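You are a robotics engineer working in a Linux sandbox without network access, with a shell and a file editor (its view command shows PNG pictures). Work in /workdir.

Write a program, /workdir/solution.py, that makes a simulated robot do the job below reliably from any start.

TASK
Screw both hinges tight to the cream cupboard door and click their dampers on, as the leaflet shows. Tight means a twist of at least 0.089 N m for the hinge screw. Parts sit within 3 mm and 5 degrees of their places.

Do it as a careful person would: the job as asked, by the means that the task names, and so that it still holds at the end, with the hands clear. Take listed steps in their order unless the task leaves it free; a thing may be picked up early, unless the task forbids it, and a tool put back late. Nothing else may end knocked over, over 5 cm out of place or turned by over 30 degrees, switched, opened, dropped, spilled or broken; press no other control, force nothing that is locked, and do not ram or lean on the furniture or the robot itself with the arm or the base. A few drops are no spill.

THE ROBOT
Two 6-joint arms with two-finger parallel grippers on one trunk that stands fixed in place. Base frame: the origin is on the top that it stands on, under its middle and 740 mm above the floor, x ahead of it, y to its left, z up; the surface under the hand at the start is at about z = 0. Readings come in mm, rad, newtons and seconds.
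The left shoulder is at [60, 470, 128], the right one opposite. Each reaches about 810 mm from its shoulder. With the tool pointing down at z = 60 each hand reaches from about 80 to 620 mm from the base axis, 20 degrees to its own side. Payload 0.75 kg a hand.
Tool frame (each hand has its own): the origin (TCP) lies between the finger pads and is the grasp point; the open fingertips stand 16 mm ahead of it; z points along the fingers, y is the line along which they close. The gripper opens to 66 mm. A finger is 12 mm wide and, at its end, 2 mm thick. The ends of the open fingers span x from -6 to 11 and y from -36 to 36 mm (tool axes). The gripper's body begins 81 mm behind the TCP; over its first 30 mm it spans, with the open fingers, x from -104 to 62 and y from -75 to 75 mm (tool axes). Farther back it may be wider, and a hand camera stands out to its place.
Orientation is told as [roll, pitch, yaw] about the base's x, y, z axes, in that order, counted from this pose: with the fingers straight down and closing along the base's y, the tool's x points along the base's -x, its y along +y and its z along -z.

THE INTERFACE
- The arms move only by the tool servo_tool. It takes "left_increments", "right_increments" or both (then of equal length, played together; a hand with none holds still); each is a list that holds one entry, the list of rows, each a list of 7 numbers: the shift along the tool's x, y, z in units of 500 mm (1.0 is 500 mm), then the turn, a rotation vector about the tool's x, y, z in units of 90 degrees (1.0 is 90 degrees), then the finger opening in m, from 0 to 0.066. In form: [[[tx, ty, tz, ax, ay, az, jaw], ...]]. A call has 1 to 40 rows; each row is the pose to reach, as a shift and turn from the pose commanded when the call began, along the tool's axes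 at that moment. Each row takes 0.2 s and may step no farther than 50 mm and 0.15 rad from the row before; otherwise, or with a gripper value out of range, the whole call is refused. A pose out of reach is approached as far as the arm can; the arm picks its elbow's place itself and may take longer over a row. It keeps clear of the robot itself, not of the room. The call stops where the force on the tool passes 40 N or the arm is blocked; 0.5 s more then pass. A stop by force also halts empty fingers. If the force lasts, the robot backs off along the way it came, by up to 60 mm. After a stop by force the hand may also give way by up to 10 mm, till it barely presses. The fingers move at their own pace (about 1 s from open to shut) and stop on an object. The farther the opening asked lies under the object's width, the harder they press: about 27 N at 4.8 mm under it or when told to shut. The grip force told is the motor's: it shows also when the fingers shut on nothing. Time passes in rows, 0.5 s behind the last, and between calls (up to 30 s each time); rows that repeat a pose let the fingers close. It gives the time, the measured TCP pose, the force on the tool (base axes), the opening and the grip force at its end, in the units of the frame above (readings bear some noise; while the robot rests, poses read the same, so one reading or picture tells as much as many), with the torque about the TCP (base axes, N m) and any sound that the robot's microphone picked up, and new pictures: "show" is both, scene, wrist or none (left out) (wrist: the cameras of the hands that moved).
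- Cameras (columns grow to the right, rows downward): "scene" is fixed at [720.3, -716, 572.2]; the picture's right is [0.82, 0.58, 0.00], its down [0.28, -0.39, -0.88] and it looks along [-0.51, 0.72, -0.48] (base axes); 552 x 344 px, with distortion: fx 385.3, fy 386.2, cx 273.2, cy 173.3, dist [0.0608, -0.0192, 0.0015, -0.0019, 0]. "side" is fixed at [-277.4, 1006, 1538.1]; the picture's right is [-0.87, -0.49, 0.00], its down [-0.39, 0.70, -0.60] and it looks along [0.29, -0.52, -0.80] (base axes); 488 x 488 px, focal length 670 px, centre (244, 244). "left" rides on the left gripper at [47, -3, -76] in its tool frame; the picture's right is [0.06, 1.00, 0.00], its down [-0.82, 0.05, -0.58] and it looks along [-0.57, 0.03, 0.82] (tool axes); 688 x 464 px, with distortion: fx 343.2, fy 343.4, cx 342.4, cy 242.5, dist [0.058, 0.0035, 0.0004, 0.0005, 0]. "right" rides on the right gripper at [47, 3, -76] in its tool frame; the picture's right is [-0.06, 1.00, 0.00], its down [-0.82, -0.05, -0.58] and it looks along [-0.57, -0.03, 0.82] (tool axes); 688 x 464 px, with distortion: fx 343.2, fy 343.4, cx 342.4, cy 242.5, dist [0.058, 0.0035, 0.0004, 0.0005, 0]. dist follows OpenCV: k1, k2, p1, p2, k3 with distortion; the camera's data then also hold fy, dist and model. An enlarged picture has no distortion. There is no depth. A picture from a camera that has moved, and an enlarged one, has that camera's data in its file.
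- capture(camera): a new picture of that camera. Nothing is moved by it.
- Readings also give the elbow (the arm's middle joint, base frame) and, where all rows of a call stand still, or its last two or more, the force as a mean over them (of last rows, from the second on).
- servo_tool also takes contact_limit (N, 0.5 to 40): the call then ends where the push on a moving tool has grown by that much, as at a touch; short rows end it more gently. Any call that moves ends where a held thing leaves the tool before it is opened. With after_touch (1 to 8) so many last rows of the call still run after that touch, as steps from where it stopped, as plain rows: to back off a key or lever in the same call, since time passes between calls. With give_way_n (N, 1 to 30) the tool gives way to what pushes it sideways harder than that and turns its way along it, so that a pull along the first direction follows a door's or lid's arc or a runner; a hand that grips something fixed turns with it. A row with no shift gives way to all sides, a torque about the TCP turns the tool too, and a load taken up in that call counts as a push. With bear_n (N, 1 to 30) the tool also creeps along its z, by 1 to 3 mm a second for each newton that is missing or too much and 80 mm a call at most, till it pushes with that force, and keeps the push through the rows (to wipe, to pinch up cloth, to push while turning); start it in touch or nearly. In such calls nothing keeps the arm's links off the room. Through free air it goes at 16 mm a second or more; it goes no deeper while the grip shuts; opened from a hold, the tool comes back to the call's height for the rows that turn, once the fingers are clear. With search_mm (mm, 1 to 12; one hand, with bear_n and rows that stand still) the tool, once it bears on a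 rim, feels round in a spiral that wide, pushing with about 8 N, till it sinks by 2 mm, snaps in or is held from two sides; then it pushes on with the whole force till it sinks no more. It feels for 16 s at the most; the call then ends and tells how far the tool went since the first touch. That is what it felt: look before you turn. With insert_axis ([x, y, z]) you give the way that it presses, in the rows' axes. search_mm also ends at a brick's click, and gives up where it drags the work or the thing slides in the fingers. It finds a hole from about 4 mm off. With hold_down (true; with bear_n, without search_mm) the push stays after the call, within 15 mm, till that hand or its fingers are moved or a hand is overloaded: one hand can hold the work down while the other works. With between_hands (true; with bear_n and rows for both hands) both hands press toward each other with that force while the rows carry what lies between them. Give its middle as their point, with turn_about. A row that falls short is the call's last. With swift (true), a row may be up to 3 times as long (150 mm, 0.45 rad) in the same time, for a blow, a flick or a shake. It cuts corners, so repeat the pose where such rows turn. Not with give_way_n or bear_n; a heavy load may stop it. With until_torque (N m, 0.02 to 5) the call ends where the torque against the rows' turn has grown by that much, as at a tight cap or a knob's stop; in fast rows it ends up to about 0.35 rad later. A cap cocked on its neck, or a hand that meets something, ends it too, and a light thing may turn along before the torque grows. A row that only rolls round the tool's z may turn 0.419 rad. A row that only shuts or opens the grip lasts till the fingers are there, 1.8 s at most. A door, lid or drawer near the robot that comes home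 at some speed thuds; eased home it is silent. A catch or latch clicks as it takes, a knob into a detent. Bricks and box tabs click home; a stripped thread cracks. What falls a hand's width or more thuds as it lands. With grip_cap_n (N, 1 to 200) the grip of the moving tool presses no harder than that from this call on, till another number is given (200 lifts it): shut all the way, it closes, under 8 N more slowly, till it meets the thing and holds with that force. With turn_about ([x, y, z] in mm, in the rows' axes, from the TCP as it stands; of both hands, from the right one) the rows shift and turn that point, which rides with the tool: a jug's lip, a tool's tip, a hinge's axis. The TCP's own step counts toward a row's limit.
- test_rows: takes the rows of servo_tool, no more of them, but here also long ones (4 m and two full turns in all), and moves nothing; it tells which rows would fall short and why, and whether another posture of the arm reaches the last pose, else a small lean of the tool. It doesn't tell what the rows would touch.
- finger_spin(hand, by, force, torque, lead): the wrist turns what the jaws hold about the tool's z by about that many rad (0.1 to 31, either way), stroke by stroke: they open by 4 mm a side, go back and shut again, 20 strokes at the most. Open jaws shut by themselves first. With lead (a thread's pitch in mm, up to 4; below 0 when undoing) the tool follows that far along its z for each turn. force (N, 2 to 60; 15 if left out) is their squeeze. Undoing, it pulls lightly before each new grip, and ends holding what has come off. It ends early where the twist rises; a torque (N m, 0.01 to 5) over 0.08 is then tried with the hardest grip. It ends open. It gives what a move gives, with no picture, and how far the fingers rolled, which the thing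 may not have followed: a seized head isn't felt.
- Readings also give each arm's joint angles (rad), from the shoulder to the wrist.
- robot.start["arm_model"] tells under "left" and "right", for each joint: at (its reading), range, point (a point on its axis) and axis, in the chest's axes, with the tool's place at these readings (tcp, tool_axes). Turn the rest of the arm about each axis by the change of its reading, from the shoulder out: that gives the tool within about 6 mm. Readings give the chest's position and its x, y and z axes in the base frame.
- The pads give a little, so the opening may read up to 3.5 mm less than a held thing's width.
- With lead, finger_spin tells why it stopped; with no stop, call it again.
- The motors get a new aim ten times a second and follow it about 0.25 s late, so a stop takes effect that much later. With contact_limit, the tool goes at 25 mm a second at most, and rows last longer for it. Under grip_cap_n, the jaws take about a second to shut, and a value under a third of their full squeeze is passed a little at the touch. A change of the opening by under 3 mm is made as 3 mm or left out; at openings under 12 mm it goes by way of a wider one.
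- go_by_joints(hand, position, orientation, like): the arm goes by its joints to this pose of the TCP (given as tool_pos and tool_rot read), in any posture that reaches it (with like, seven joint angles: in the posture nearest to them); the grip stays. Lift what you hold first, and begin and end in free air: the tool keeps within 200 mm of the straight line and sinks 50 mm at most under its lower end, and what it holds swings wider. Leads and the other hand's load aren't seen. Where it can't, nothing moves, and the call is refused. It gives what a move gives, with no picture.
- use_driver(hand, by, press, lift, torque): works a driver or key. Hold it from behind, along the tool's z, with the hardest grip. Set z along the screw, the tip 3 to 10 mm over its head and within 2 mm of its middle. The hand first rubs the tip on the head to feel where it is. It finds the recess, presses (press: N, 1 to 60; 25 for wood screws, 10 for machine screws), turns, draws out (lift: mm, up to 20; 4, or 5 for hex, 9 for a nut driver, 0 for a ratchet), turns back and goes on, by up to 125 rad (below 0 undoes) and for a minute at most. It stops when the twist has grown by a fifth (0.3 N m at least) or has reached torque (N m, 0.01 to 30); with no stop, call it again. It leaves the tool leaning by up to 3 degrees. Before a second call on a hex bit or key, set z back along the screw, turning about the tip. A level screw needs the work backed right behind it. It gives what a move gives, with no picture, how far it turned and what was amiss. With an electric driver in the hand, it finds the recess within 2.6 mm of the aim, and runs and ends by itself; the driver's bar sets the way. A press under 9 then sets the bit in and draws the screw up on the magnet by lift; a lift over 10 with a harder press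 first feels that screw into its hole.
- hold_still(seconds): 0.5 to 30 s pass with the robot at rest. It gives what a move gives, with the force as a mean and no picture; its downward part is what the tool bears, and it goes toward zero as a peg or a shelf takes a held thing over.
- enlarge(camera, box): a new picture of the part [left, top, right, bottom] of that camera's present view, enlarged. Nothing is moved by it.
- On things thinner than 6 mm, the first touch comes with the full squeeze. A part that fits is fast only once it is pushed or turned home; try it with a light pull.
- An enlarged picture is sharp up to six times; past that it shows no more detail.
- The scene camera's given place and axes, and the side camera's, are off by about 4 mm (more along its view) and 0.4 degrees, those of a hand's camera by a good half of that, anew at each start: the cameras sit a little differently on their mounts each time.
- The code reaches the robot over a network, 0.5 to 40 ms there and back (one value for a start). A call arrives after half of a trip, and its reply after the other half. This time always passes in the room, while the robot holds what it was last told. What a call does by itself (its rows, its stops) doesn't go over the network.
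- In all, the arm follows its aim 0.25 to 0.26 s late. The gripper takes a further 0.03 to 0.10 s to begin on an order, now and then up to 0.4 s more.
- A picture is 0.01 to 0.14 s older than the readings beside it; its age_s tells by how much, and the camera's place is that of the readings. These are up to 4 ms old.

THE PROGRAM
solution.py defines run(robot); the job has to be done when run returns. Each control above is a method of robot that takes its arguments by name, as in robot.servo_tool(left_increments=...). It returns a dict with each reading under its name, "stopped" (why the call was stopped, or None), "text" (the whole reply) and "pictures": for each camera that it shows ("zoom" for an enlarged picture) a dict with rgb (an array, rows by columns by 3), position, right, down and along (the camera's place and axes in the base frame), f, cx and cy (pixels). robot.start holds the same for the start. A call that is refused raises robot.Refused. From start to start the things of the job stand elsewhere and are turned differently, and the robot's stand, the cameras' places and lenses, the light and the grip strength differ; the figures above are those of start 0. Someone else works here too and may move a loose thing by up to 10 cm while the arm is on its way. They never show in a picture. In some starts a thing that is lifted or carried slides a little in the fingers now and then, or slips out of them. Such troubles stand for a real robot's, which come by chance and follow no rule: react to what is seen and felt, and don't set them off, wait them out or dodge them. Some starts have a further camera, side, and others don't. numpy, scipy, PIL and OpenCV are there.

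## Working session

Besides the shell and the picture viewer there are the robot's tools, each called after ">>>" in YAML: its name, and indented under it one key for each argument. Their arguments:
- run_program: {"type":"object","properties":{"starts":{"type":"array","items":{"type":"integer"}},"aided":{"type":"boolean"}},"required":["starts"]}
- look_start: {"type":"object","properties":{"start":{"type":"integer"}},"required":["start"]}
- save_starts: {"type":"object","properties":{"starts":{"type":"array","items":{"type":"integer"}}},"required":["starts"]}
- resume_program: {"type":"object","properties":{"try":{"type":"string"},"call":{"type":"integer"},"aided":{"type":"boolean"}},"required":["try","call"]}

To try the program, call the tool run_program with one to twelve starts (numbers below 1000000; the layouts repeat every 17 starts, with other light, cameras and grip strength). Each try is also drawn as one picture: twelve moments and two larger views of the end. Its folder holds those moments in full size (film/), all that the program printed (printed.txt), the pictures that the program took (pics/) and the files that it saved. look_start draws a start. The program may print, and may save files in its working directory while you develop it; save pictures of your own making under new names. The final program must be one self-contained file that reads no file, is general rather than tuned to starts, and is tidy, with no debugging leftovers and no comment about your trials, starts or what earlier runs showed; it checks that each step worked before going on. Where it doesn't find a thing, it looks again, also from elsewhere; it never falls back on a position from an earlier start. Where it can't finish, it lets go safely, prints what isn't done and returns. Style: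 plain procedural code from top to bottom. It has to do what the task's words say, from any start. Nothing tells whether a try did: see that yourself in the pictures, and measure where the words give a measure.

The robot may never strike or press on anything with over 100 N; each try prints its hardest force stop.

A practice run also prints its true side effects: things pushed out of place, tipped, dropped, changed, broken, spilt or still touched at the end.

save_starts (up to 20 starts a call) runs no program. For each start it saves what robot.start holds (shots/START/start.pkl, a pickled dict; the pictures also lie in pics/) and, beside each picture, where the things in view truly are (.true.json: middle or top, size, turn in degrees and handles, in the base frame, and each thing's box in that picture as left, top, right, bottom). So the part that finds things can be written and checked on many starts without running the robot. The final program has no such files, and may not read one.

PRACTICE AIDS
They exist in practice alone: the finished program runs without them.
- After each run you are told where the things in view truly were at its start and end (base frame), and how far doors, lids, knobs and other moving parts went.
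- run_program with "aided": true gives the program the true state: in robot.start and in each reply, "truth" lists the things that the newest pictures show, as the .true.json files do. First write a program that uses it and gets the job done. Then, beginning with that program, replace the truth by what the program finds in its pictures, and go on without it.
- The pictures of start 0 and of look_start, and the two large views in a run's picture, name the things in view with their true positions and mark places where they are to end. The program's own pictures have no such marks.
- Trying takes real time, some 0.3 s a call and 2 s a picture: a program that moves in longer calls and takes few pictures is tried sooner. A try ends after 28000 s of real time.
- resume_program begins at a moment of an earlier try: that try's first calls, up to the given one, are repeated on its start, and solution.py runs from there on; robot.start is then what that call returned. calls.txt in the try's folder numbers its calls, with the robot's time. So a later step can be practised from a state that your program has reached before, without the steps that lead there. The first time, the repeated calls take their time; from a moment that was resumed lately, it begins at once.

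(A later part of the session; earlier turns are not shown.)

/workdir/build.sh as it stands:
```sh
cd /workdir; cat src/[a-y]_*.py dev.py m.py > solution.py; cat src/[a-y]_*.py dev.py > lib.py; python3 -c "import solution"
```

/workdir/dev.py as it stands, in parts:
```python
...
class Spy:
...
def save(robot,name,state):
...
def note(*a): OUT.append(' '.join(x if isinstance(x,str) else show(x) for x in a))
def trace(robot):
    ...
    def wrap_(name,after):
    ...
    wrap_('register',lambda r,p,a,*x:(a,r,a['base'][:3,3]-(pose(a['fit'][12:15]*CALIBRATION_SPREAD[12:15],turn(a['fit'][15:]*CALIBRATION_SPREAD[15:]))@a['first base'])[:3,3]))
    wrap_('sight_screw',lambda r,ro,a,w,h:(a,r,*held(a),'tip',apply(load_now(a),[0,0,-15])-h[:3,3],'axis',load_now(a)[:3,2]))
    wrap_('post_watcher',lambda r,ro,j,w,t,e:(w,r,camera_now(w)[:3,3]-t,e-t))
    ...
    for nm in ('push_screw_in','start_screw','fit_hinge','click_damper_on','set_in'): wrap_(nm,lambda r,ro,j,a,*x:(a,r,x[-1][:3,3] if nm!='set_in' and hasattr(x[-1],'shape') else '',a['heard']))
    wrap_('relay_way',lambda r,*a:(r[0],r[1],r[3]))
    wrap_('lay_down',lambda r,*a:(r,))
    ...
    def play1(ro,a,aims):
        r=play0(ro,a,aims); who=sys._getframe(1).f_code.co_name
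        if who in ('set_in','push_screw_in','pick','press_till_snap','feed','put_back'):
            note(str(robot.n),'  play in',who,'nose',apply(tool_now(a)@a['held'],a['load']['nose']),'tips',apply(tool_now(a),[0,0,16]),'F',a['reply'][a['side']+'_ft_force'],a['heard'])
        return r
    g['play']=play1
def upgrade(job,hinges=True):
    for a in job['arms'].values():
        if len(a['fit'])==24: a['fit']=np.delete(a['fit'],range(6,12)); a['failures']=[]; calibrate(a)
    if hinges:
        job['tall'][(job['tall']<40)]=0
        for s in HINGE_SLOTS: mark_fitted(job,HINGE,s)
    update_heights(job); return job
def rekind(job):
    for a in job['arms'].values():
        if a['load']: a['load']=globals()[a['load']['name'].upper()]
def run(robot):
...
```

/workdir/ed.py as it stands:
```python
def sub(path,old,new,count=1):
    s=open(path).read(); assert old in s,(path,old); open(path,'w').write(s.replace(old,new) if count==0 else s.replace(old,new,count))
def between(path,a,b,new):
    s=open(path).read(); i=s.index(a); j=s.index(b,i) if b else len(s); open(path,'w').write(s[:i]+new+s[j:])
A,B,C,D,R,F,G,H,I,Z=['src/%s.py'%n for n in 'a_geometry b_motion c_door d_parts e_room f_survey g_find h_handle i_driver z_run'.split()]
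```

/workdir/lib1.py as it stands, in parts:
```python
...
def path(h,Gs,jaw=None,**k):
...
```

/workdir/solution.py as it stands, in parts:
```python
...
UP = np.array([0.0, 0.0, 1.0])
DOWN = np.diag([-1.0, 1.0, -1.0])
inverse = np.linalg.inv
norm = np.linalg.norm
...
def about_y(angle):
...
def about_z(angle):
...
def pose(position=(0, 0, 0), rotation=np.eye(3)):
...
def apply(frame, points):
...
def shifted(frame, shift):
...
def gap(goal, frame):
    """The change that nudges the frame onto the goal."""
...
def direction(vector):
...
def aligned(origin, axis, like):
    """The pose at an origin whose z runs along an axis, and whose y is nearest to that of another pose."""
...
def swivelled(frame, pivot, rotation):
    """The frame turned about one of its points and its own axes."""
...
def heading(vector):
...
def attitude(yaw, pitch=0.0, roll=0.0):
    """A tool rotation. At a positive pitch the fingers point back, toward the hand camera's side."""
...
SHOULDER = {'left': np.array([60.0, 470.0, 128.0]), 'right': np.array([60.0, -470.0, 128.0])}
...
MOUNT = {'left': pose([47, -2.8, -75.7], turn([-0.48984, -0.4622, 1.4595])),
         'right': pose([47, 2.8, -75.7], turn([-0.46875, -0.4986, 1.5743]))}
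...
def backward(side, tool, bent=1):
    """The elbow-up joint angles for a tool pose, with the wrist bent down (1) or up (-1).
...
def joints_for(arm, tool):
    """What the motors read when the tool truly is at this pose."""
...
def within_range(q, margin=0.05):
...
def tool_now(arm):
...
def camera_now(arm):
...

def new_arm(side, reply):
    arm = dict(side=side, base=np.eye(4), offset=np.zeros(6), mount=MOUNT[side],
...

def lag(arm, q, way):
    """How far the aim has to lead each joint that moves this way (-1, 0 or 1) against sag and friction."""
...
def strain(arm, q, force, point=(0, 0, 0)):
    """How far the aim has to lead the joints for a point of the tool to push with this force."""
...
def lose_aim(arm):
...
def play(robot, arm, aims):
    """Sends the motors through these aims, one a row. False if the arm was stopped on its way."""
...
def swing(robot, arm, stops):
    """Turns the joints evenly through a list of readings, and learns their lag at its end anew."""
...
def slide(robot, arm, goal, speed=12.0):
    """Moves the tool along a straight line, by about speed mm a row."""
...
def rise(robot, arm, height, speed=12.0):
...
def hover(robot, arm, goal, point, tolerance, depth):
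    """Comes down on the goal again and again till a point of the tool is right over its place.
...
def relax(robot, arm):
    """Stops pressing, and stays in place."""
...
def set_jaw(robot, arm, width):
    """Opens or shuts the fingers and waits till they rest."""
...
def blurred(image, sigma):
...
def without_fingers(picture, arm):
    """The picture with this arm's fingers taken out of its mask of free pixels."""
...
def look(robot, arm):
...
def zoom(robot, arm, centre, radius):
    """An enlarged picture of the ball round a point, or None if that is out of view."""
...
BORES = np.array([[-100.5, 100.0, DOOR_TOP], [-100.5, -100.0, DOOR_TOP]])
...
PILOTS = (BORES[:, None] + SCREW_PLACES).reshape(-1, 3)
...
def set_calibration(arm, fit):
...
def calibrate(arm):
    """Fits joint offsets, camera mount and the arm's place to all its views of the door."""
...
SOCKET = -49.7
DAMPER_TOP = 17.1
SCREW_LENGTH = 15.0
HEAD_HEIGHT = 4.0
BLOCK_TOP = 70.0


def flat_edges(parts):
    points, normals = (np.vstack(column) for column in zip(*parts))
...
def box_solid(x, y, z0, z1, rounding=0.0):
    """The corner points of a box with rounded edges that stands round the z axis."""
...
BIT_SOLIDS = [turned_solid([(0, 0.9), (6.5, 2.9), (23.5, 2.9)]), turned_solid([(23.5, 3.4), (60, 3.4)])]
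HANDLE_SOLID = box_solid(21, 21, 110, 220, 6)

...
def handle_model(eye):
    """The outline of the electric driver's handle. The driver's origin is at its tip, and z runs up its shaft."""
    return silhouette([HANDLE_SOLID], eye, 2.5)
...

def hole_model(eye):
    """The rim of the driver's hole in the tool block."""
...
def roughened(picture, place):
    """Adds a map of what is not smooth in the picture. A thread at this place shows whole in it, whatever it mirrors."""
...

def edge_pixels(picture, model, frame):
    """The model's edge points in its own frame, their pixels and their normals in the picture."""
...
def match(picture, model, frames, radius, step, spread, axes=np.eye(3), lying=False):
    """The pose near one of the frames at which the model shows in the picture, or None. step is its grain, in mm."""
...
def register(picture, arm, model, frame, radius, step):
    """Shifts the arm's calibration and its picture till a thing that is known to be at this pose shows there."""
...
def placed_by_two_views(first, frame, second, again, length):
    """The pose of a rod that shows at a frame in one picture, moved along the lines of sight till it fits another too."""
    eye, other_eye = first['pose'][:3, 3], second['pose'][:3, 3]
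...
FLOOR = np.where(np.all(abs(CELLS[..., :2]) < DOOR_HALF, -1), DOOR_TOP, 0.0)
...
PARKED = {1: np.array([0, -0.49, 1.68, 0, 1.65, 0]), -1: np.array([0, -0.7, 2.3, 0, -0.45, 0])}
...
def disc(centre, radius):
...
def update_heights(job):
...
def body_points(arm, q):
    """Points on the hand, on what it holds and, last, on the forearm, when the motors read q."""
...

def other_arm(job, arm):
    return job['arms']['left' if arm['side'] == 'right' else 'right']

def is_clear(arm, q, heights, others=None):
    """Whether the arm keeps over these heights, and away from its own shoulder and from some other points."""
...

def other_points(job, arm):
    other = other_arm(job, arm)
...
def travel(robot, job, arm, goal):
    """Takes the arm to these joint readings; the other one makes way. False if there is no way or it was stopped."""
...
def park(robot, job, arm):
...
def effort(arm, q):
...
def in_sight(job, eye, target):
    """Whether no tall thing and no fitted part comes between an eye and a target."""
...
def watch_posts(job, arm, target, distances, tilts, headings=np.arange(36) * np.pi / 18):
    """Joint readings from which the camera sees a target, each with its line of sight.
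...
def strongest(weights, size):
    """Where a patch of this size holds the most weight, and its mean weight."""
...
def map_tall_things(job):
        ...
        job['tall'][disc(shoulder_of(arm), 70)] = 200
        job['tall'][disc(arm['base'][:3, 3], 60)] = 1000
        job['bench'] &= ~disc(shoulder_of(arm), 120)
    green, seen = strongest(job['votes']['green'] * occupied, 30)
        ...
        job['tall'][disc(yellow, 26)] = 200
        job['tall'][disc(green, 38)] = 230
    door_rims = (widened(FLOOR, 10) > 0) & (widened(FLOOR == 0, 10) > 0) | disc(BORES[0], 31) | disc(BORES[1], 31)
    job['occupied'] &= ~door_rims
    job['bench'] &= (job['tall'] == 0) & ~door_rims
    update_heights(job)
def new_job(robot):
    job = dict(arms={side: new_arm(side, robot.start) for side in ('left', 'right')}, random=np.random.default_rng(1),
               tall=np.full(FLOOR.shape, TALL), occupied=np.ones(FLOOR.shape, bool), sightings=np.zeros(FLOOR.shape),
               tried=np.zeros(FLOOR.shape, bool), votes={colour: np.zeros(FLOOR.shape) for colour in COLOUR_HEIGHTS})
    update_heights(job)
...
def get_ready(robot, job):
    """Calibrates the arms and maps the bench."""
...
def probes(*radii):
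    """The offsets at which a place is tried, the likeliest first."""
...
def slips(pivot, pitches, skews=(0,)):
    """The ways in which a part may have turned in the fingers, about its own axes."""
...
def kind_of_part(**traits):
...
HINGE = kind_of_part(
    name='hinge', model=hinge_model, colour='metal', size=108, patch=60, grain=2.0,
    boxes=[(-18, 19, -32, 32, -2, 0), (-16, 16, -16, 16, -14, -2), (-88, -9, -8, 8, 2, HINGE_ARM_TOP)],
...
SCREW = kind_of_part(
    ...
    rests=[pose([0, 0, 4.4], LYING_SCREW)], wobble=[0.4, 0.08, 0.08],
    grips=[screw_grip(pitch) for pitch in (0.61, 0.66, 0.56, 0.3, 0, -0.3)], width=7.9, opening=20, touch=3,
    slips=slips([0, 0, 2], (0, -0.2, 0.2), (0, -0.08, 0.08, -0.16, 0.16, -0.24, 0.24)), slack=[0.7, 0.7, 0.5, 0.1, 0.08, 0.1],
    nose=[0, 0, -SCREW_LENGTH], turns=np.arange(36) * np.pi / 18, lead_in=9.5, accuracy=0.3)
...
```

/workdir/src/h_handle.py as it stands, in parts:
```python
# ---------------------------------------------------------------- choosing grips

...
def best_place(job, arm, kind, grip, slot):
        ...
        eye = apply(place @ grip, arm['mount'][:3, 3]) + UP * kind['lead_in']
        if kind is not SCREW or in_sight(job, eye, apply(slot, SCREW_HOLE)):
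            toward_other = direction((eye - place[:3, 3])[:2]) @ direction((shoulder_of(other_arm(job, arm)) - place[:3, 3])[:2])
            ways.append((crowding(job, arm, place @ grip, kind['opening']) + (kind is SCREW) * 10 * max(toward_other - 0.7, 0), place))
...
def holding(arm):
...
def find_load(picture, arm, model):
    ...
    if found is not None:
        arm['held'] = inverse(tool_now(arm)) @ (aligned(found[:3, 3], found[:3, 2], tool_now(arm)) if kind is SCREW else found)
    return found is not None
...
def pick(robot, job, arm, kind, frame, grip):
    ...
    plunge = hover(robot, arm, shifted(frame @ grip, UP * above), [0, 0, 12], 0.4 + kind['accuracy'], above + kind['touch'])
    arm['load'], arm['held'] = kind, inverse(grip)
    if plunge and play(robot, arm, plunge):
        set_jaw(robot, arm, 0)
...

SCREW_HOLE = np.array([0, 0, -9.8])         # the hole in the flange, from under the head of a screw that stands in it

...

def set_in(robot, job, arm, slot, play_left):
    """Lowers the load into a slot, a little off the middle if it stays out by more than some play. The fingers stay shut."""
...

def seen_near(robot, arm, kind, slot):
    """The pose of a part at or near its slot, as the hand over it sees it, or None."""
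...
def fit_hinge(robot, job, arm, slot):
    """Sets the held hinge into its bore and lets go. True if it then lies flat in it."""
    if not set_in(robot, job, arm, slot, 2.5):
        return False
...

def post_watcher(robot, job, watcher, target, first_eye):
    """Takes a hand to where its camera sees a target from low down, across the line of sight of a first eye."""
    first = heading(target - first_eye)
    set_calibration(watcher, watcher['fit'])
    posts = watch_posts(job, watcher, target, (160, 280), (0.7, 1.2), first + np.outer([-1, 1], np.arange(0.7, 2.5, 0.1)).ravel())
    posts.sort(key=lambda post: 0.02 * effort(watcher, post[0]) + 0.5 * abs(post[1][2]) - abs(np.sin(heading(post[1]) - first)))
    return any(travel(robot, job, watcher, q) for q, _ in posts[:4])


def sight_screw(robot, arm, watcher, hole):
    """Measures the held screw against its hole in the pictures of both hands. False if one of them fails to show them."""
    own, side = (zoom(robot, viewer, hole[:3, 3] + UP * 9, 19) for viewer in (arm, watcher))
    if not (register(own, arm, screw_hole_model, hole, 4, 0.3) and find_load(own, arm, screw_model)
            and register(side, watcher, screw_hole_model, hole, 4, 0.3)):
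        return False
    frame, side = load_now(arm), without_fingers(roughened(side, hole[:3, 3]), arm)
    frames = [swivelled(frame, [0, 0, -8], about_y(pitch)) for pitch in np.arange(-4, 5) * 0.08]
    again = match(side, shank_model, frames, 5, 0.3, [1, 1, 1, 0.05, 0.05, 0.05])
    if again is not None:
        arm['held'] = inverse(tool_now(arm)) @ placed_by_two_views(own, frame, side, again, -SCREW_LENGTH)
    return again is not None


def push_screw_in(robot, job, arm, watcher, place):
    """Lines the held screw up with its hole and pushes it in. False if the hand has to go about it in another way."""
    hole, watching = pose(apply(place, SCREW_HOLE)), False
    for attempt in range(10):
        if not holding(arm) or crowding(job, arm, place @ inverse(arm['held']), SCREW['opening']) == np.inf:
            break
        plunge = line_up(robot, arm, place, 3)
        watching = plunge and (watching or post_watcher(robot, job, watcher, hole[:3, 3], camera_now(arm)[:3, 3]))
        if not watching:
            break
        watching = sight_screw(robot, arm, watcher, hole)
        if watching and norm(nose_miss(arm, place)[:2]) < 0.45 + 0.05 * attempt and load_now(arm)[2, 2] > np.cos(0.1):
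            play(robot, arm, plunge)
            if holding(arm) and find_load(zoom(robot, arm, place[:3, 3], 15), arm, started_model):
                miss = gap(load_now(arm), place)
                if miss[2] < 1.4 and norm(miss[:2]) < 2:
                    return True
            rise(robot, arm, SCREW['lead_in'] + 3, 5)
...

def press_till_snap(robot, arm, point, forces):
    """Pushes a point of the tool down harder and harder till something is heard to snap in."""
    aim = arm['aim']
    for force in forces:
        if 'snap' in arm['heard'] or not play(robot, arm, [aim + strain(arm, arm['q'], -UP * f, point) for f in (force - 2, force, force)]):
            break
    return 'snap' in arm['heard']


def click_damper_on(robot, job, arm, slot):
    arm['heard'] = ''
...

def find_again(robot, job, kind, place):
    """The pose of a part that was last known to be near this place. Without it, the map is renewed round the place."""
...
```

View /workdir/v/a.png

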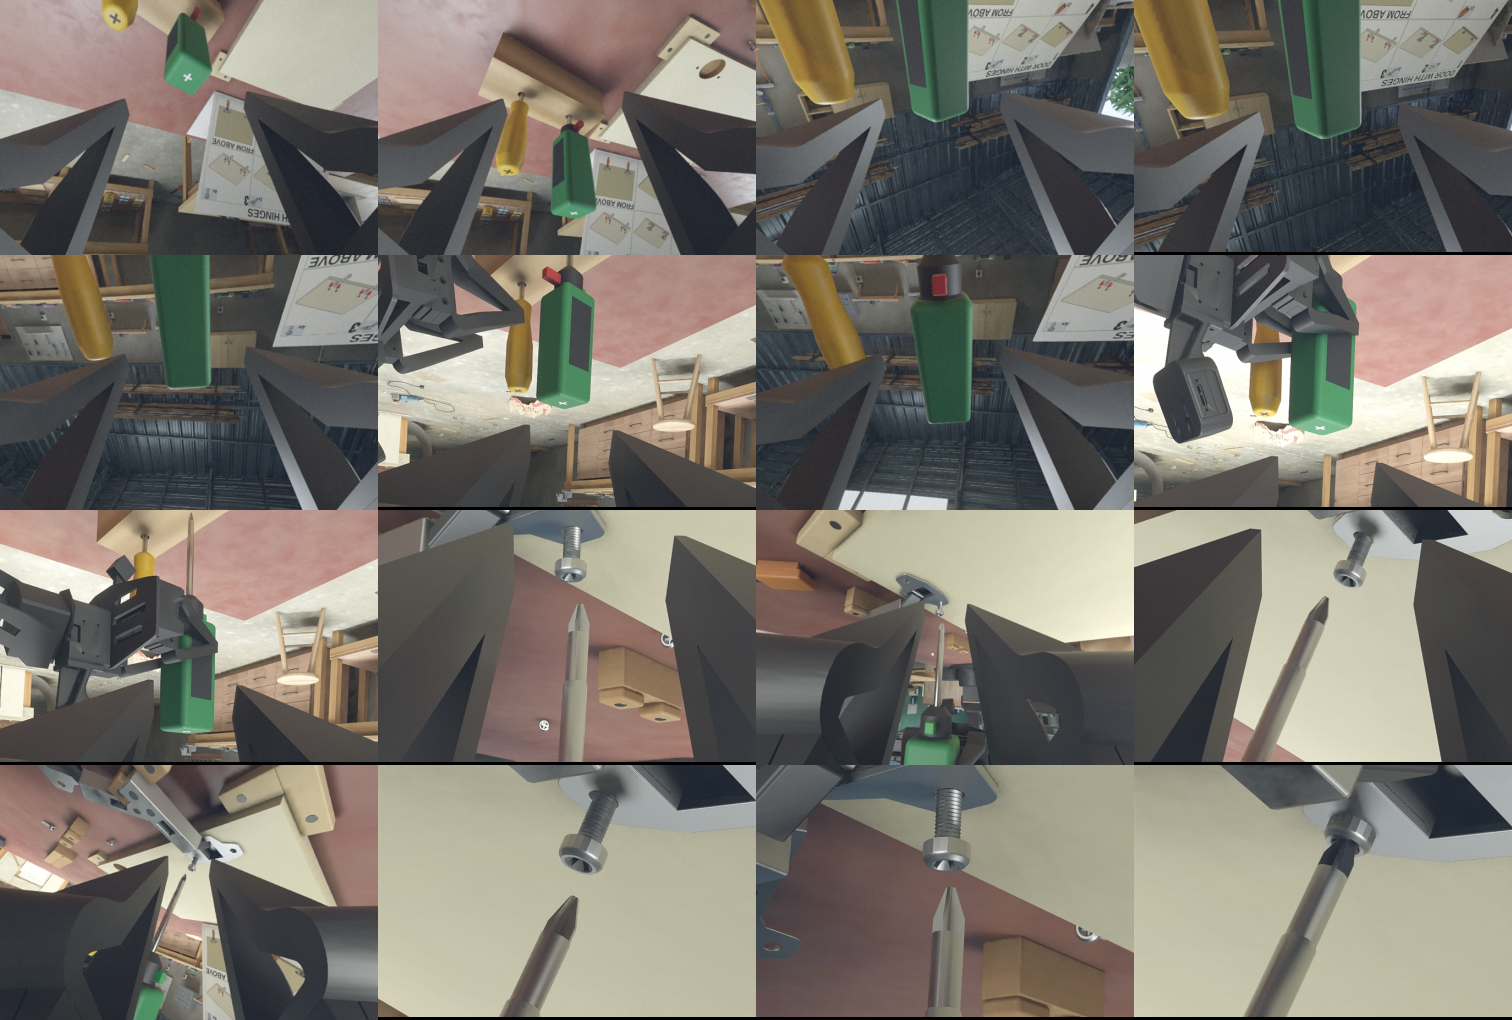

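```bash
cd /workdir && grep -n -A32 "^def set_in\|^def seat\|^def fit_hinge" src_old2/h_handle.py | head -90; grep -E 'hinge' runs/041_start0/trace.txt | head -30 | cut -c1-200
```

```text
156:def seat(robot, job, arm, slot):
157-    """Brings the load over a slot and sets it in, a little off the middle if it stays out. The fingers stay shut."""
158-    kind = arm['load']
159-    cost, place = best_place(job, arm, kind, inverse(arm['held']), slot)
160-    if cost == np.inf or not carry(robot, job, arm, shifted(place, [25 * (kind is SCREW), 0, 30])):
161-        return False
162-    for offset in kind['probes']:
163-        for _ in range(3):
164-            if crowding(job, arm, place @ inverse(arm['held']), kind['opening']) == np.inf:
165-                return False
166-            point = apply(arm['held'], kind['nose'])
167-            goal = shifted(place, offset + UP * kind['lead_in']) @ inverse(arm['held'])
168-            plunge = hover(robot, arm, goal, point, kind['accuracy'], kind['lead_in'] + 3.5)
169-            if not plunge or not check_grip(robot, arm):
170-                return False
171-            if norm(apply(arm['held'], kind['nose']) - point) < 2 * kind['accuracy']:
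172-                break
173-        arm['heard'] = ''
174-        play(robot, arm, plunge)
175-        proud = apply(tool_now(arm) @ arm['held'], kind['nose'])[2] - apply(place, kind['nose'])[2]
176-        if holding(arm) and (proud < kind['play'] or kind is DAMPER and proud < 6):
177-            return kind is not DAMPER or press_till_snap(robot, arm, point, (6, 10, 14, 18)) or True
178-        rise(robot, arm, kind['lead_in'], 5)
179-        if not check_grip(robot, arm):
180-            return False
181-    return False
182-
183-
184-def fitted(robot, arm, kind, slot):
185-    """The pose of a part near its slot, as the hand over it sees it, and whether it is in."""
186-    picture = zoom(robot, arm, middle_of(kind, slot), 0.55 * kind['size'] + 10)
187-    frame = match(picture, kind['fitted_model'], [slot], 5, 0.6 * kind['grain'], [2, 2, 2, 0.06, 0.06, 0.06])
188-    return frame, frame is not None and norm(gap(slot, frame)[:3]) < 2.5 and norm(gap(slot, frame)[3:]) < (0.25 if kind is SCREW else 0.07)
117-117 hint hinge [-279.  198.    0.]
119-119 best_fit hinge_model q 0.72 <[-277.4  207.5   18.6] z[-0.1   0.17  0.98] x[ 0.53 -0.82  0.2 ]> d 
121-121 best_fit hinge_model q 0.70 <[-278.7  207.5   17. ] z[-0.1   0.16  0.98] x[ 0.53 -0.83  0.19]> d [-1.29  0.03 -1.55]
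127-127 best_fit hinge_model q 0.57 <[-278.7  207.3   44.2] z[-0.1   0.16  0.98] x[ 0.53 -0.83  0.19]> d [ 1.13 -1.49  1.59]
119-127 pick l hinge True <[-277.4  207.5   18.6] z[-0.1   0.17  0.98] x[ 0.53 -0.82  0.2 ]> w 16.20
129-129 best_fit hinge_model q 0.52 <[-104.7 -101.3   51.3] z[0.   0.01 1.  ] x[ 1.   -0.01 -0.  ]> d [-0.22  0.    0.25]
135-135 best_fit hinge_model q 0.52 <[-100.  -100.5   34.9] z[-0.  0.  1.] x[1. 0. 0.]> d [-0.03 -0.03 -0.02]
141-141 best_fit hinge_model q 0.67 <[-100.4 -100.4   20.9] z[ 0.02 -0.    1.  ] x[ 1.   -0.   -0.02]> d [ 0.08 -0.39  0.09]
141-141 hint hinge [-81. 378.   0.]
143-143 best_fit hinge_model q 0.76 <[-99.7 379.5  17.9] z[ 0.17 -0.01  0.98] x[-0.98  0.08  0.17]> d 
145-145 best_fit hinge_model q 0.74 <[-99.7 379.6  17. ] z[ 0.19 -0.01  0.98] x[-0.98  0.08  0.19]> d [-0.03  0.11 -0.94]
152-152 best_fit hinge_model q 0.73 <[-101.1  379.5   44.4] z[ 0.19 -0.01  0.98] x[-0.98  0.08  0.19]> d [0.81 0.16 0.05]
143-152 pick l hinge True <[-99.7 379.5  17.9] z[ 0.17 -0.01  0.98] x[-0.98  0.08  0.17]> w 16.20
155-155 best_fit hinge_model q 0.66 <[-101.6  100.3   49.5] z[0.01 0.02 1.  ] x[ 1.    0.   -0.01]> d [-0.14  0.15 -0.47]
158-158 best_fit hinge_model q 0.65 <[-100.3  100.6   34.2] z[0. 0. 1.] x[ 1.  0. -0.]> d [ 0.07  0.07 -0.03]
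164-164 best_fit hinge_model q 0.68 <[-100.6  100.1   20.1] z[0.02 0.02 1.  ] x[ 1.    0.   -0.02]> d [-0.09  0.07 -0.68]
117-164 install hinge left 0 t 388.60
```

```bash
cd /workdir && cp -r src src_old3 && cat > t.py <<'E'
from ed import *
import re
# ---- both arms' readings
between(B,'def new_arm(','def lag(','''def new_arms(reply):
    arms = {side: dict(side=side, base=np.eye(4), offset=np.zeros(6), mount=MOUNT[side], fit=np.zeros(18), views=[], creams=[],
                       drag=np.zeros((2, 6)), jaw=66.0, load=None, weight=0.0, heard='', failures=[]) for side in SHOULDER}
    arms['left']['other'], arms['right']['other'] = arms['right'], arms['left']
    take_readings(arms['left'], reply)
    for arm in arms.values():
        lose_aim(arm)
    return arms


def take_readings(mover, reply):
    """Notes what both arms read, as the one that rests sags a little too."""
    mover['heard'] += str(reply.get('heard', ''))
    for arm in (mover, mover['other']):
        side = arm['side']
        rotation = Rotation.from_euler('xyz', reply[side + '_tool_rot']).as_matrix() @ DOWN
        arm['bent'] = 1 if reply[side + '_joint angles'][5] >= 0 else -1
        arm['q'] = backward(side, pose(reply[side + '_tool_pos'], rotation), arm['bent'])
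        arm['width'] = float(reply[side + '_grip_width'])
        arm['reply'] = reply


''')
sub(F,"arms={side: new_arm(side, robot.start) for side in ('left', 'right')}","arms=new_arms(robot.start)")
between(R,'def other_arm(','def is_clear(','')
for p in (R,F,G,H):
    s=open(p).read(); s=s.replace('other_arm(job, arm)',"arm['other']").replace('other_points(job, arm)','other_points(arm)'); open(p,'w').write(s)
sub(R,"""    other = arm['other']
    return body_points(other, other['q'])[::2]""","""    return body_points(arm['other'], arm['other']['q'])[::2]""")
# ---- map
sub(F,"""        job['tall'][disc(arm['base'][:3, 3], 60)] = 1000
""","""        job['tall'][disc(arm['base'][:3, 3], 60)] = 80
        job['tall'][disc(arm['base'][:3, 3], 38)] = 1000
""")
sub(F,"job['bench'] &= (job['tall'] == 0) & ~door_rims","job['bench'] &= (job['tall'] == 0) & ~wide & ~door_rims")
sub(F,"""        job['tall'][disc(green, 38)] = 230
""","""        job['tall'][disc(green, 38)] = 230
        job['driver'] = pose(green + UP * STANDING, about_z(heading(yellow - green) + np.pi / 2))
""")
sub(F,"tried=np.zeros(FLOOR.shape, bool), votes","driver=None, tried=np.zeros(FLOOR.shape, bool), votes")
# ---- shapes
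sub(D,"BLOCK_TOP = 70.0\n","BLOCK_TOP = 70.0\nDRIVER_TIP = np.array([0, 0, -144.0])       # from where its handle is gripped\nSTANDING = 150.0        # the height of that point while the driver stands in the tool block\n")
sub(D,"HANDLE_SOLID = box_solid(21, 21, 110, 220, 6)","HANDLE_SOLID = box_solid(21, 21, -34, 76, 6)")
sub(D,'''"""The outline of the electric driver's handle. The driver's origin is at its tip, and z runs up its shaft."""''','''"""The outline of the electric driver's handle, about the point where it is gripped; z runs up its shaft."""''')
between(D,'def hole_model(','# ------------------------------','\n')
sub(D,'def edge_pixels(','''def green_only(picture):
    """The picture with all that is green in white, and all else in black."""
    red, green, blue = np.log(blurred(picture['rgb'], 0.8) + 8).transpose(2, 0, 1)
    greenness = np.clip(np.minimum(green - red - 0.12, 2 * (green - blue) + 0.05) / 0.25, 0, 1)
    return dict(picture, rgb=np.dstack([40 * np.exp(1.5 * greenness)] * 3))


def edge_pixels(''')
sub(D,'''    """The pose of a rod that shows at a frame in one picture, moved along the lines of sight till it fits another too."""''','''    """The pose of a rod that shows at a frame in one picture, moved along the lines of sight till it lines up in another too."""''')
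# ---- screw handling
sub(G,"for pitch in (0.61, 0.66, 0.56, 0.3, 0, -0.3)]","for pitch in (0.66, 0.61, 0.56, 0.3, 0, -0.3)]")
sub(G,"slips=slips([0, 0, 2], (0, -0.2, 0.2), (0, -0.08, 0.08, -0.16, 0.16, -0.24, 0.24)), slack=[0.7, 0.7, 0.5, 0.1, 0.08, 0.1]","slips=slips([0, 0, 2], [0], (0, -0.08, 0.08, -0.16, 0.16, -0.24, 0.24)), slack=[0.7, 0.7, 0.5, 0.1, 0.02, 0.1]")
sub(H,"(aligned(found[:3, 3], found[:3, 2], tool_now(arm)) if kind is SCREW else found)","(aligned(found[:3, 3], found[:3, 2], frame) if kind is SCREW else found)")
sub(H,"if kind is not SCREW or in_sight(job, eye, apply(slot, SCREW_HOLE)):","if kind is not SCREW or eye[2] > slot[2, 3] + 18 and in_sight(job, eye, apply(slot, SCREW_HOLE)):")
between(H,'def set_in(','def seen_near(','''def bring_over(robot, job, arm, slot):
    """Carries the load to a little over a slot. Gives the pose that it is to take there, or None."""
    cost, place = best_place(job, arm, arm['load'], inverse(arm['held']), slot)
    return place if cost < np.inf and carry(robot, job, arm, shifted(place, UP * (16 + arm['load']['lead_in']))) else None


def set_in(robot, job, arm, slot, forces):
    """Lowers the load into a slot, a little off the middle if it stays out. The fingers stay shut."""
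    kind = arm['load']
    for offset in probes(1.3):
        for _ in range(3):
            if crowding(job, arm, slot @ inverse(arm['held']), kind['opening']) == np.inf:
                return False
            plunge, before = line_up(robot, arm, shifted(slot, offset), 3.5), nose_miss(arm, slot)
            if not plunge or not check_grip(robot, arm):
                return False
            if norm(nose_miss(arm, slot) - before) < 2 * kind['accuracy']:
                break
        play(robot, arm, plunge)
        if press_till_snap(robot, arm, apply(arm['held'], kind['nose']), forces) or holding(arm) and nose_miss(arm, slot)[2] < 2.8:
            return True
        rise(robot, arm, kind['lead_in'], 5)
        if not check_grip(robot, arm):
            return False
    return False


''')
sub(H,"    if not set_in(robot, job, arm, slot, 2.5):","    if bring_over(robot, job, arm, slot) is None or not set_in(robot, job, arm, slot, []):")
between(H,'def post_watcher(','def find_again(','''def post_watcher(robot, job, watcher, target, first_eye):
    """Takes a hand to where its camera sees a target from low down, across the line of sight of a first eye."""
    first = heading(target - first_eye)
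    set_calibration(watcher, watcher['fit'])
    posts = watch_posts(job, watcher, target, (160, 280), (0.7, 1.2), first + np.outer([-1, 1], np.arange(0.7, 2.5, 0.1)).ravel())
    posts.sort(key=lambda post: 0.02 * effort(watcher, post[0]) + 0.5 * abs(post[1][2]) - abs(np.sin(heading(post[1]) - first)))
    return any(travel(robot, job, watcher, q) for q, _ in posts[:4])


def sight_screw(robot, arm, hole):
    """Measures the held screw against its hole in the pictures of both hands. Gives the hand that fails to show them, or None."""
    watcher = arm['other']
    own, side = (zoom(robot, viewer, hole[:3, 3] + UP * 9, 19) for viewer in (arm, watcher))
    if not register(own, arm, screw_hole_model, hole, 4, 0.3) or not find_load(own, arm, screw_model):
        return arm
    if not register(side, watcher, screw_hole_model, hole, 4, 0.3):
        return watcher
    frame, side = load_now(arm), without_fingers(roughened(side, hole[:3, 3]), arm)
    frames = [swivelled(frame, [0, 0, -8], about_y(pitch)) for pitch in np.arange(-6, 7) * 0.08]
    again = match(side, shank_model, frames, 6, 0.3, [1, 1, 1, 0.05, 0.05, 0.05])
    if again is None:
        return watcher
    arm['held'] = inverse(tool_now(arm)) @ placed_by_two_views(side, again, own, frame, -SCREW_LENGTH)
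    return None


def push_screw_in(robot, job, arm, place):
    """Lines the held screw up with its hole and pushes it in. False if the hand has to go about it in another way."""
    hole, blind, misses = pose(apply(place, SCREW_HOLE)), arm['other'], 0
    for attempt in range(10):
        if misses > 2 or not holding(arm) or crowding(job, arm, place @ inverse(arm['held']), SCREW['opening']) == np.inf:
            break
        if blind is arm['other'] and not post_watcher(robot, job, blind, hole[:3, 3], camera_now(arm)[:3, 3]):
            break
        plunge = line_up(robot, arm, place, 3)
        if not plunge:
            break
        blind = sight_screw(robot, arm, hole)
        misses += blind is not None
        if blind is None and norm(nose_miss(arm, place)[:2]) < 0.45 + 0.05 * attempt and load_now(arm)[2, 2] > np.cos(0.1):
            play(robot, arm, plunge)
            if holding(arm) and find_load(zoom(robot, arm, place[:3, 3], 15), arm, started_model):
                miss = gap(load_now(arm), place)
                if miss[2] < 1.4 and norm(miss[:2]) < 2:
                    return True
            rise(robot, arm, SCREW['lead_in'] + 3, 5)
            check_grip(robot, arm)
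    rise(robot, arm, 12, 5)
    return False


def start_screw(robot, job, arm, slot):
    """Stands the held screw in its hole while the other hand watches, and lets go. True if it stays standing."""
    for _ in range(3):
        place = bring_over(robot, job, arm, slot) if park(robot, job, arm['other']) else None
        if place is None:
            break
        if push_screw_in(robot, job, arm, place):
            let_go(robot, arm)
            picture = zoom(robot, arm['other'], slot[:3, 3], 15)
            frame = match(picture and roughened(picture, slot[:3, 3]), started_model, [slot], 3, 0.3, [1, 1, 1, 0.1, 0.1, 0.1])
            return frame is not None and frame[2, 2] > np.cos(0.2)
        arm['failures'].append(joints_for(arm, place @ inverse(arm['held'])))
    return False


def click_damper_on(robot, job, arm, slot):
    """Presses the held damper onto its hinge, with the fingertips if the grip can't push hard enough. True if it snaps in."""
    hinge, arm['heard'] = slot @ inverse(DAMPER_ON_HINGE), ''
    if bring_over(robot, job, arm, slot) is None:
        return False
    register(zoom(robot, arm, middle_of(HINGE, hinge), 65), arm, hinge_model, hinge, 5, 1.0)
    if not set_in(robot, job, arm, slot, (6, 10, 14, 18)):
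        return False
    grip = slot @ inverse(arm['held'])
    let_go(robot, arm)
    if 'snap' not in arm['heard'] and is_in(seen_near(robot, arm, DAMPER, slot), slot):
        set_jaw(robot, arm, 10)
        on_top = pose(apply(slot, UP * DAMPER_TOP), grip[:3, :3]) @ pose(-FINGERTIPS)
        plunge = hover(robot, arm, shifted(on_top, UP * 8), FINGERTIPS, 1.0, 9)
        if plunge and play(robot, arm, plunge):
            press_till_snap(robot, arm, FINGERTIPS, (8, 14, 20, 25, 30))
        rise(robot, arm, APPROACH, 8)
        set_jaw(robot, arm, 66)
    return 'snap' in arm['heard'] and is_in(seen_near(robot, arm, DAMPER, slot), slot)


''')
sub(H,'def bring_over(','''def press_till_snap(robot, arm, point, forces):
    """Pushes a point of the tool down harder and harder till something is heard to snap in."""
    aim = arm['aim']
    for force in forces:
        if 'snap' in arm['heard'] or not play(robot, arm, [aim + strain(arm, arm['q'], -UP * f, point) for f in (force - 2, force, force)]):
            break
    return 'snap' in arm['heard']


def bring_over(''')
sub(H,"SCREW_HOLE = np.array([0, 0, -9.8])  ","FINGERTIPS = np.array([2.0, 0.0, 16.0])\nDAMPER_ON_HINGE = pose([SOCKET, 0, 10.8])\nSCREW_HOLE = np.array([0, 0, -9.8])  ")
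sub(H,"    arm['load'], arm['held'] = kind, inverse(grip)\n","    arm['load'], arm['held'], arm['heard'] = kind, inverse(grip), ''\n")
# ---- dev
sub('dev.py',"""    wrap_('sight_screw',lambda r,ro,a,w,h:(a,r,""","""    wrap_('sight_screw',lambda r,ro,a,h:(a,'blind',r,""")
sub('dev.py',"""def upgrade(job,hinges=True):
""","""def upgrade(job,hinges=True):
    L,R=job['arms']['left'],job['arms']['right']; L['other'],R['other']=R,L
    if 'driver' not in job:
        occupied = job['occupied'] & (FLOOR == 0)
        green, seen = strongest(job['votes']['green'] * occupied, 30)
        yellow, also_seen = strongest(job['votes']['yellow'] * occupied * disc(green, 130), 18)
        job['driver'] = pose(green + UP * STANDING, about_z(heading(yellow - green) + np.pi / 2))
        job['tall'][disc(L['base'][:3, 3], 64)&(job['tall']==1000)] = 80
        job['tall'][disc(L['base'][:3, 3], 38)] = 1000
""")
E
python3 t.py && cat > src/i_driver.py <<'E'
# ---------------------------------------------------------------- the electric driver

DRIVER = kind_of_part(
    name='driver', model=handle_model, boxes=[(-21, 21, -21, 21, -34, 76), (-30, 30, -14, 14, -58, -34), (-3, 3, -3, 3, -144, -58)],
    width=41.7, opening=66, weight=3.3, nose=DRIVER_TIP, turns=np.arange(-20, 21) * 0.08, lead_in=7, accuracy=0.7)
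DRIVER_GRIP = pose(rotation=attitude(0, -np.pi / 2))
SEATED = 9.8        # how far a screw goes in from where it stands


def find_handle(robot, arm, frame, radius):
    """The pose of the driver's handle near a frame, as the camera under the level hand sees it, or None."""
    picture = green_only(look(robot, arm))
    frames = [frame @ pose([ahead, 0, 0], about_y(pitch)) for ahead in np.linspace(-radius, radius, 5) for pitch in (0, -0.1, 0.1, -0.2, 0.2)]
    return match(picture, handle_model, frames, radius, 1.2, [3, 3, 3, 0.03, 0.05, 0.05], frame[:3, :3])


def check_driver(robot, arm):
    """Measures how the driver sits in the fingers. False if it isn't there."""
    frame = find_handle(robot, arm, load_now(arm), 6) if holding(arm) else None
    if frame is not None:
        arm['held'] = inverse(tool_now(arm)) @ aligned(frame[:3, 3], np.cross(frame[:3, 0], tool_now(arm)[:3, 1]), tool_now(arm))
    return frame is not None


def bend_wrist(robot, job, arm, bent):
    """Parks the arm with its wrist bent down (1) or up (-1)."""
    return park(robot, job, arm) and (arm['bent'] == bent or swing(robot, arm, [PARKED[bent]]))


def take_driver(robot, job, arm):
    """Comes down over the standing driver with the hand level, grips its handle and draws it out of the tool block."""
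    frame, arm['jaw'] = job['driver'], 66.0
    set_calibration(arm, arm['fit'])
    if frame is None or not (park(robot, job, arm['other']) and bend_wrist(robot, job, arm, -1)):
        return False
    turns = [frame @ pose(rotation=about_z(angle)) for angle in (0, 0.15, -0.15, 0.3, -0.3)]
    frame = next((turned for turned in turns if all(within_range(joints_for(arm, shifted(turned @ DRIVER_GRIP, UP * height)), 0.08)
                                                    for height in (0, 60, 120))), frame)
    if not travel(robot, job, arm, joints_for(arm, shifted(frame @ DRIVER_GRIP, UP * 95))):
        return False
    for height, radius in ((95, 24), (55, 10), (0, 6), (0, 4)):
        seen = find_handle(robot, arm, frame, radius)
        if seen is not None:
            frame = shifted(frame, (seen - frame)[:3, 3] * [1, 1, 0])
        if seen is None or not slide(robot, arm, shifted(frame @ DRIVER_GRIP, UP * height), 8):
            slide(robot, arm, shifted(tool_now(arm), UP * (STANDING + 100 - tool_now(arm)[2, 3])), 8)
            return False
    set_jaw(robot, arm, 0)
    arm['load'], arm['held'], arm['weight'] = DRIVER, inverse(tool_now(arm)) @ frame, DRIVER['weight']
    if not check_driver(robot, arm):
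        let_go(robot, arm, 100)
        return False
    job['driver'] = load_now(arm)
    job['tall'][job['tall'] == 230] = BLOCK_TOP + 2
    update_heights(job)
    rise(robot, arm, 100, 6)
    return True


def return_driver(robot, job, arm):
    """Stands the driver in the tool block again. True if it is seen to stand there, free of the hand."""
    home = job['driver']
    over = shifted(home, UP * (BLOCK_TOP - apply(home, DRIVER_TIP)[2]))
    set_calibration(arm, arm['fit'])
    if not (park(robot, job, arm['other']) and check_driver(robot, arm)
            and travel(robot, job, arm, joints_for(arm, shifted(over, UP * 25) @ inverse(arm['held'])))):
        return False
    for offset in probes(3.5, 7):
        plunge = check_driver(robot, arm) and line_up(robot, arm, shifted(over, offset), 11)
        if not plunge:
            return False
        if play(robot, arm, plunge) and check_driver(robot, arm) and nose_miss(arm, over)[2] < -6 and load_now(arm)[2, 2] > np.cos(0.1):
            slide(robot, arm, shifted(home, offset / 2 - UP * 2) @ inverse(arm['held']), 4)
            break
        rise(robot, arm, 15, 5)
    if nose_miss(arm, over)[2] > -30:
        return False
    let_go(robot, arm, 55)
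    standing = find_handle(robot, arm, home, 8)
    rise(robot, arm, 50, 8)
    job['tall'][disc(home[:3, 3], 38)] = 230
    update_heights(job)
    return bend_wrist(robot, job, arm, 1) and standing is not None


def sight_bit(robot, arm, slot):
    """The other hand's line of sight to the bit's tip, measured against a standing screw, in the tool's frame; or None."""
    watcher, tip = arm['other'], load_now(arm) @ pose(DRIVER_TIP)
    picture = zoom(robot, watcher, (slot[:3, 3] + tip[:3, 3]) / 2 + UP * 6, 30)
    if not register(picture and roughened(picture, slot[:3, 3]), watcher, started_model, slot, 6, 0.35):
        return None
    bit = match(dict(picture, pose=camera_now(watcher)), bit_model, [tip], 9, 0.4, [2, 2, 2, 0.03, 0.03, 0.03])
    return None if bit is None else apply(inverse(tool_now(arm)), [camera_now(watcher)[:3, 3], bit[:3, 3]])


def locate_bit(robot, job, arm, slot):
    """Has the other hand look at the bit and the screw from two sides, and corrects where the tip is taken to be."""
    watcher, sights, weights = arm['other'], [], 0.02 * np.eye(3)
    set_calibration(watcher, watcher['fit'])
    posts = watch_posts(job, watcher, slot[:3, 3] + UP * 4, (170, 330), (0.7, 1.2))
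    for _ in range(min(len(posts), 6)):
        others = np.array(sights or [sight for _, sight in posts])
        posts.sort(key=lambda post: 0.01 * effort(watcher, post[0]) + 0.3 * abs(post[1][2]) - norm(np.cross(others, post[1]), axis=1).mean())
        q, sight = posts.pop(0)
        line = sight_bit(robot, arm, slot) if travel(robot, job, watcher, q) else None
        if line is not None:
            across = np.eye(3) - np.outer(*[direction(line[1] - line[0])] * 2)
            sights, weights = sights + [sight], weights + across
            arm['held'] = shifted(arm['held'], np.linalg.solve(weights, across @ (line[1] - apply(arm['held'], DRIVER_TIP))))
            if np.linalg.eigvalsh(weights)[0] > 0.13:
                return True
    return False


def feed(robot, arm, place):
    """Follows the screw straight down with an even push, which sets the driver going, till its clutch clicks."""
    start, arm['heard'], force = arm['q'], '', 8.0
    tool, point = place @ inverse(arm['held']), apply(arm['held'], DRIVER_TIP)
    for _ in range(16):
        before = nose_miss(arm, place)[2]
        q = joints_for(arm, shifted(tool, UP * (before - 2)))
        way = np.sign(joints_for(arm, shifted(tool, UP * (before - 12))) - q)
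        aim = q + lag(arm, q, way) + strain(arm, q, -UP * force, point)
        if not play(robot, arm, [aim] * 5) or 'click' in arm['heard'] or force > 20 or before < -SEATED - 12:
            break
        force += 2 * (before - nose_miss(arm, place)[2] < 0.6)
    return 'click' in arm['heard']


def drive_screw(robot, job, arm, slot):
    """Drives the screw that stands at a slot. True if the clutch clicks with the head down on the flange."""
    on_head = pose(apply(slot, UP * HEAD_HEIGHT) - DRIVER_TIP)
    cost, place = best_place(job, arm, DRIVER, inverse(arm['held']), on_head)
    if not (cost < np.inf and park(robot, job, arm['other'])
            and travel(robot, job, arm, joints_for(arm, shifted(place, UP * 16) @ inverse(arm['held'])))
            and check_driver(robot, arm) and slide(robot, arm, shifted(place, UP * 14) @ inverse(arm['held']), 4)
            and locate_bit(robot, job, arm, slot)):
        return False
    plunge = line_up(robot, arm, place, 3)
    clicked = bool(plunge) and play(robot, arm, plunge) and feed(robot, arm, place)
    relax(robot, arm)
    rise(robot, arm, 35, 6)
    seat = shifted(slot, -UP * SEATED)
    head = match(zoom(robot, arm['other'], seat[:3, 3] + UP * 6, 15), head_model, [seat], 12, 0.3, [1, 1, 1, 0.02, 0.02, 0.02])
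    return clicked and head is not None and norm((head - seat)[:3, 3]) < 2


def drive_screws(robot, job, slots):
    """Fetches the driver, drives the screws that stand at these slots and puts it back. Gives the slots that aren't done."""
    arm = job['arms']['right']
    if not take_driver(robot, job, arm):
        return slots
    left = [slot for slot in slots if not drive_screw(robot, job, arm, slot)]
    return_driver(robot, job, arm)
    return left
E
cat >> dev.py <<'E'
E
python3 - <<'E'
import sys; sys.path.insert(0,'/workdir')
from ed import *
sub('dev.py',"    wrap_('relay_way'","""    wrap_('find_handle',lambda r,ro,a,f,rr:(r,'' if r is None else gap(r,f)[:3],'' if r is None else np.degrees(gap(r,f)[3:]),'tool',tool_now(a)[:3,3]))
    wrap_('check_driver',lambda r,ro,a:(r,'grip',a['held'][:3,3],'tip',apply(a['held'],DRIVER_TIP),a['width']))
    wrap_('sight_bit',lambda r,ro,a,s:(None if r is None else r[1],camera_now(a['other'])[:3,3]-s[:3,3]))
    wrap_('locate_bit',lambda r,ro,j,a,s:(r,apply(a['held'],DRIVER_TIP)))
    for nm in ('take_driver','return_driver','drive_screw','bend_wrist'): wrap_(nm,lambda r,*a:(r,))
    wrap_('relay_way'""")
sub('dev.py',"'feed','put_back'","'feed','return_driver','drive_screw','click_damper_on'")
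sub('dev.py',"""note(str(robot.n),'  play in',who,'nose',apply(tool_now(a)@a['held'],a['load']['nose']),""","""note(str(robot.n),'  play in',who,'nose',apply(tool_now(a)@a['held'],a['load']['nose']) if a['load'] else '',""")
E
cat > m.py <<'E'
HINGE_SLOTS=[pose(b+UP*2.8) for b in BORES[::-1]]
SCREW_SLOTS=[pose(p+UP*12.6) for p in PILOTS]
DAMPER_SLOTS=[h@pose([SOCKET,0,10.8]) for h in HINGE_SLOTS]
def main(robot):
    job=new_job(robot)
    print('ready',get_ready(robot,job),[(len(a['views']),round(calibrate(a),2)) for a in job['arms'].values()])
    save(robot,'cal',job)
    if install(robot,job,HINGE,HINGE_SLOTS,fit_hinge): return
    save(robot,'hinges',job)
    left=install(robot,job,SCREW,SCREW_SLOTS,start_screw)
    save(robot,'screws',job)
    if left: return
    print('undriven',len(drive_screws(robot,job,SCREW_SLOTS)))
    save(robot,'driven',job)
    if job['arms']['right']['load']: return
    print('dampers left',len(install(robot,job,DAMPER,DAMPER_SLOTS,click_damper_on)))
    save(robot,'dampers',job)
E
cp m.py m_full.py; sh build.sh; python3 -m pyflakes solution.py 2>&1 | head; grep -n "crowding\|def best_place" src/h_handle.py | head -3
```

```text
python3.13: No module named pyflakes
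6:def crowding(job, arm, tool, jaw):
23:def best_place(job, arm, kind, grip, slot):
30:            ways.append((crowding(job, arm, place @ grip, kind['opening']) + (kind is SCREW) * 10 * max(toward_other - 0.7, 0), place))
```

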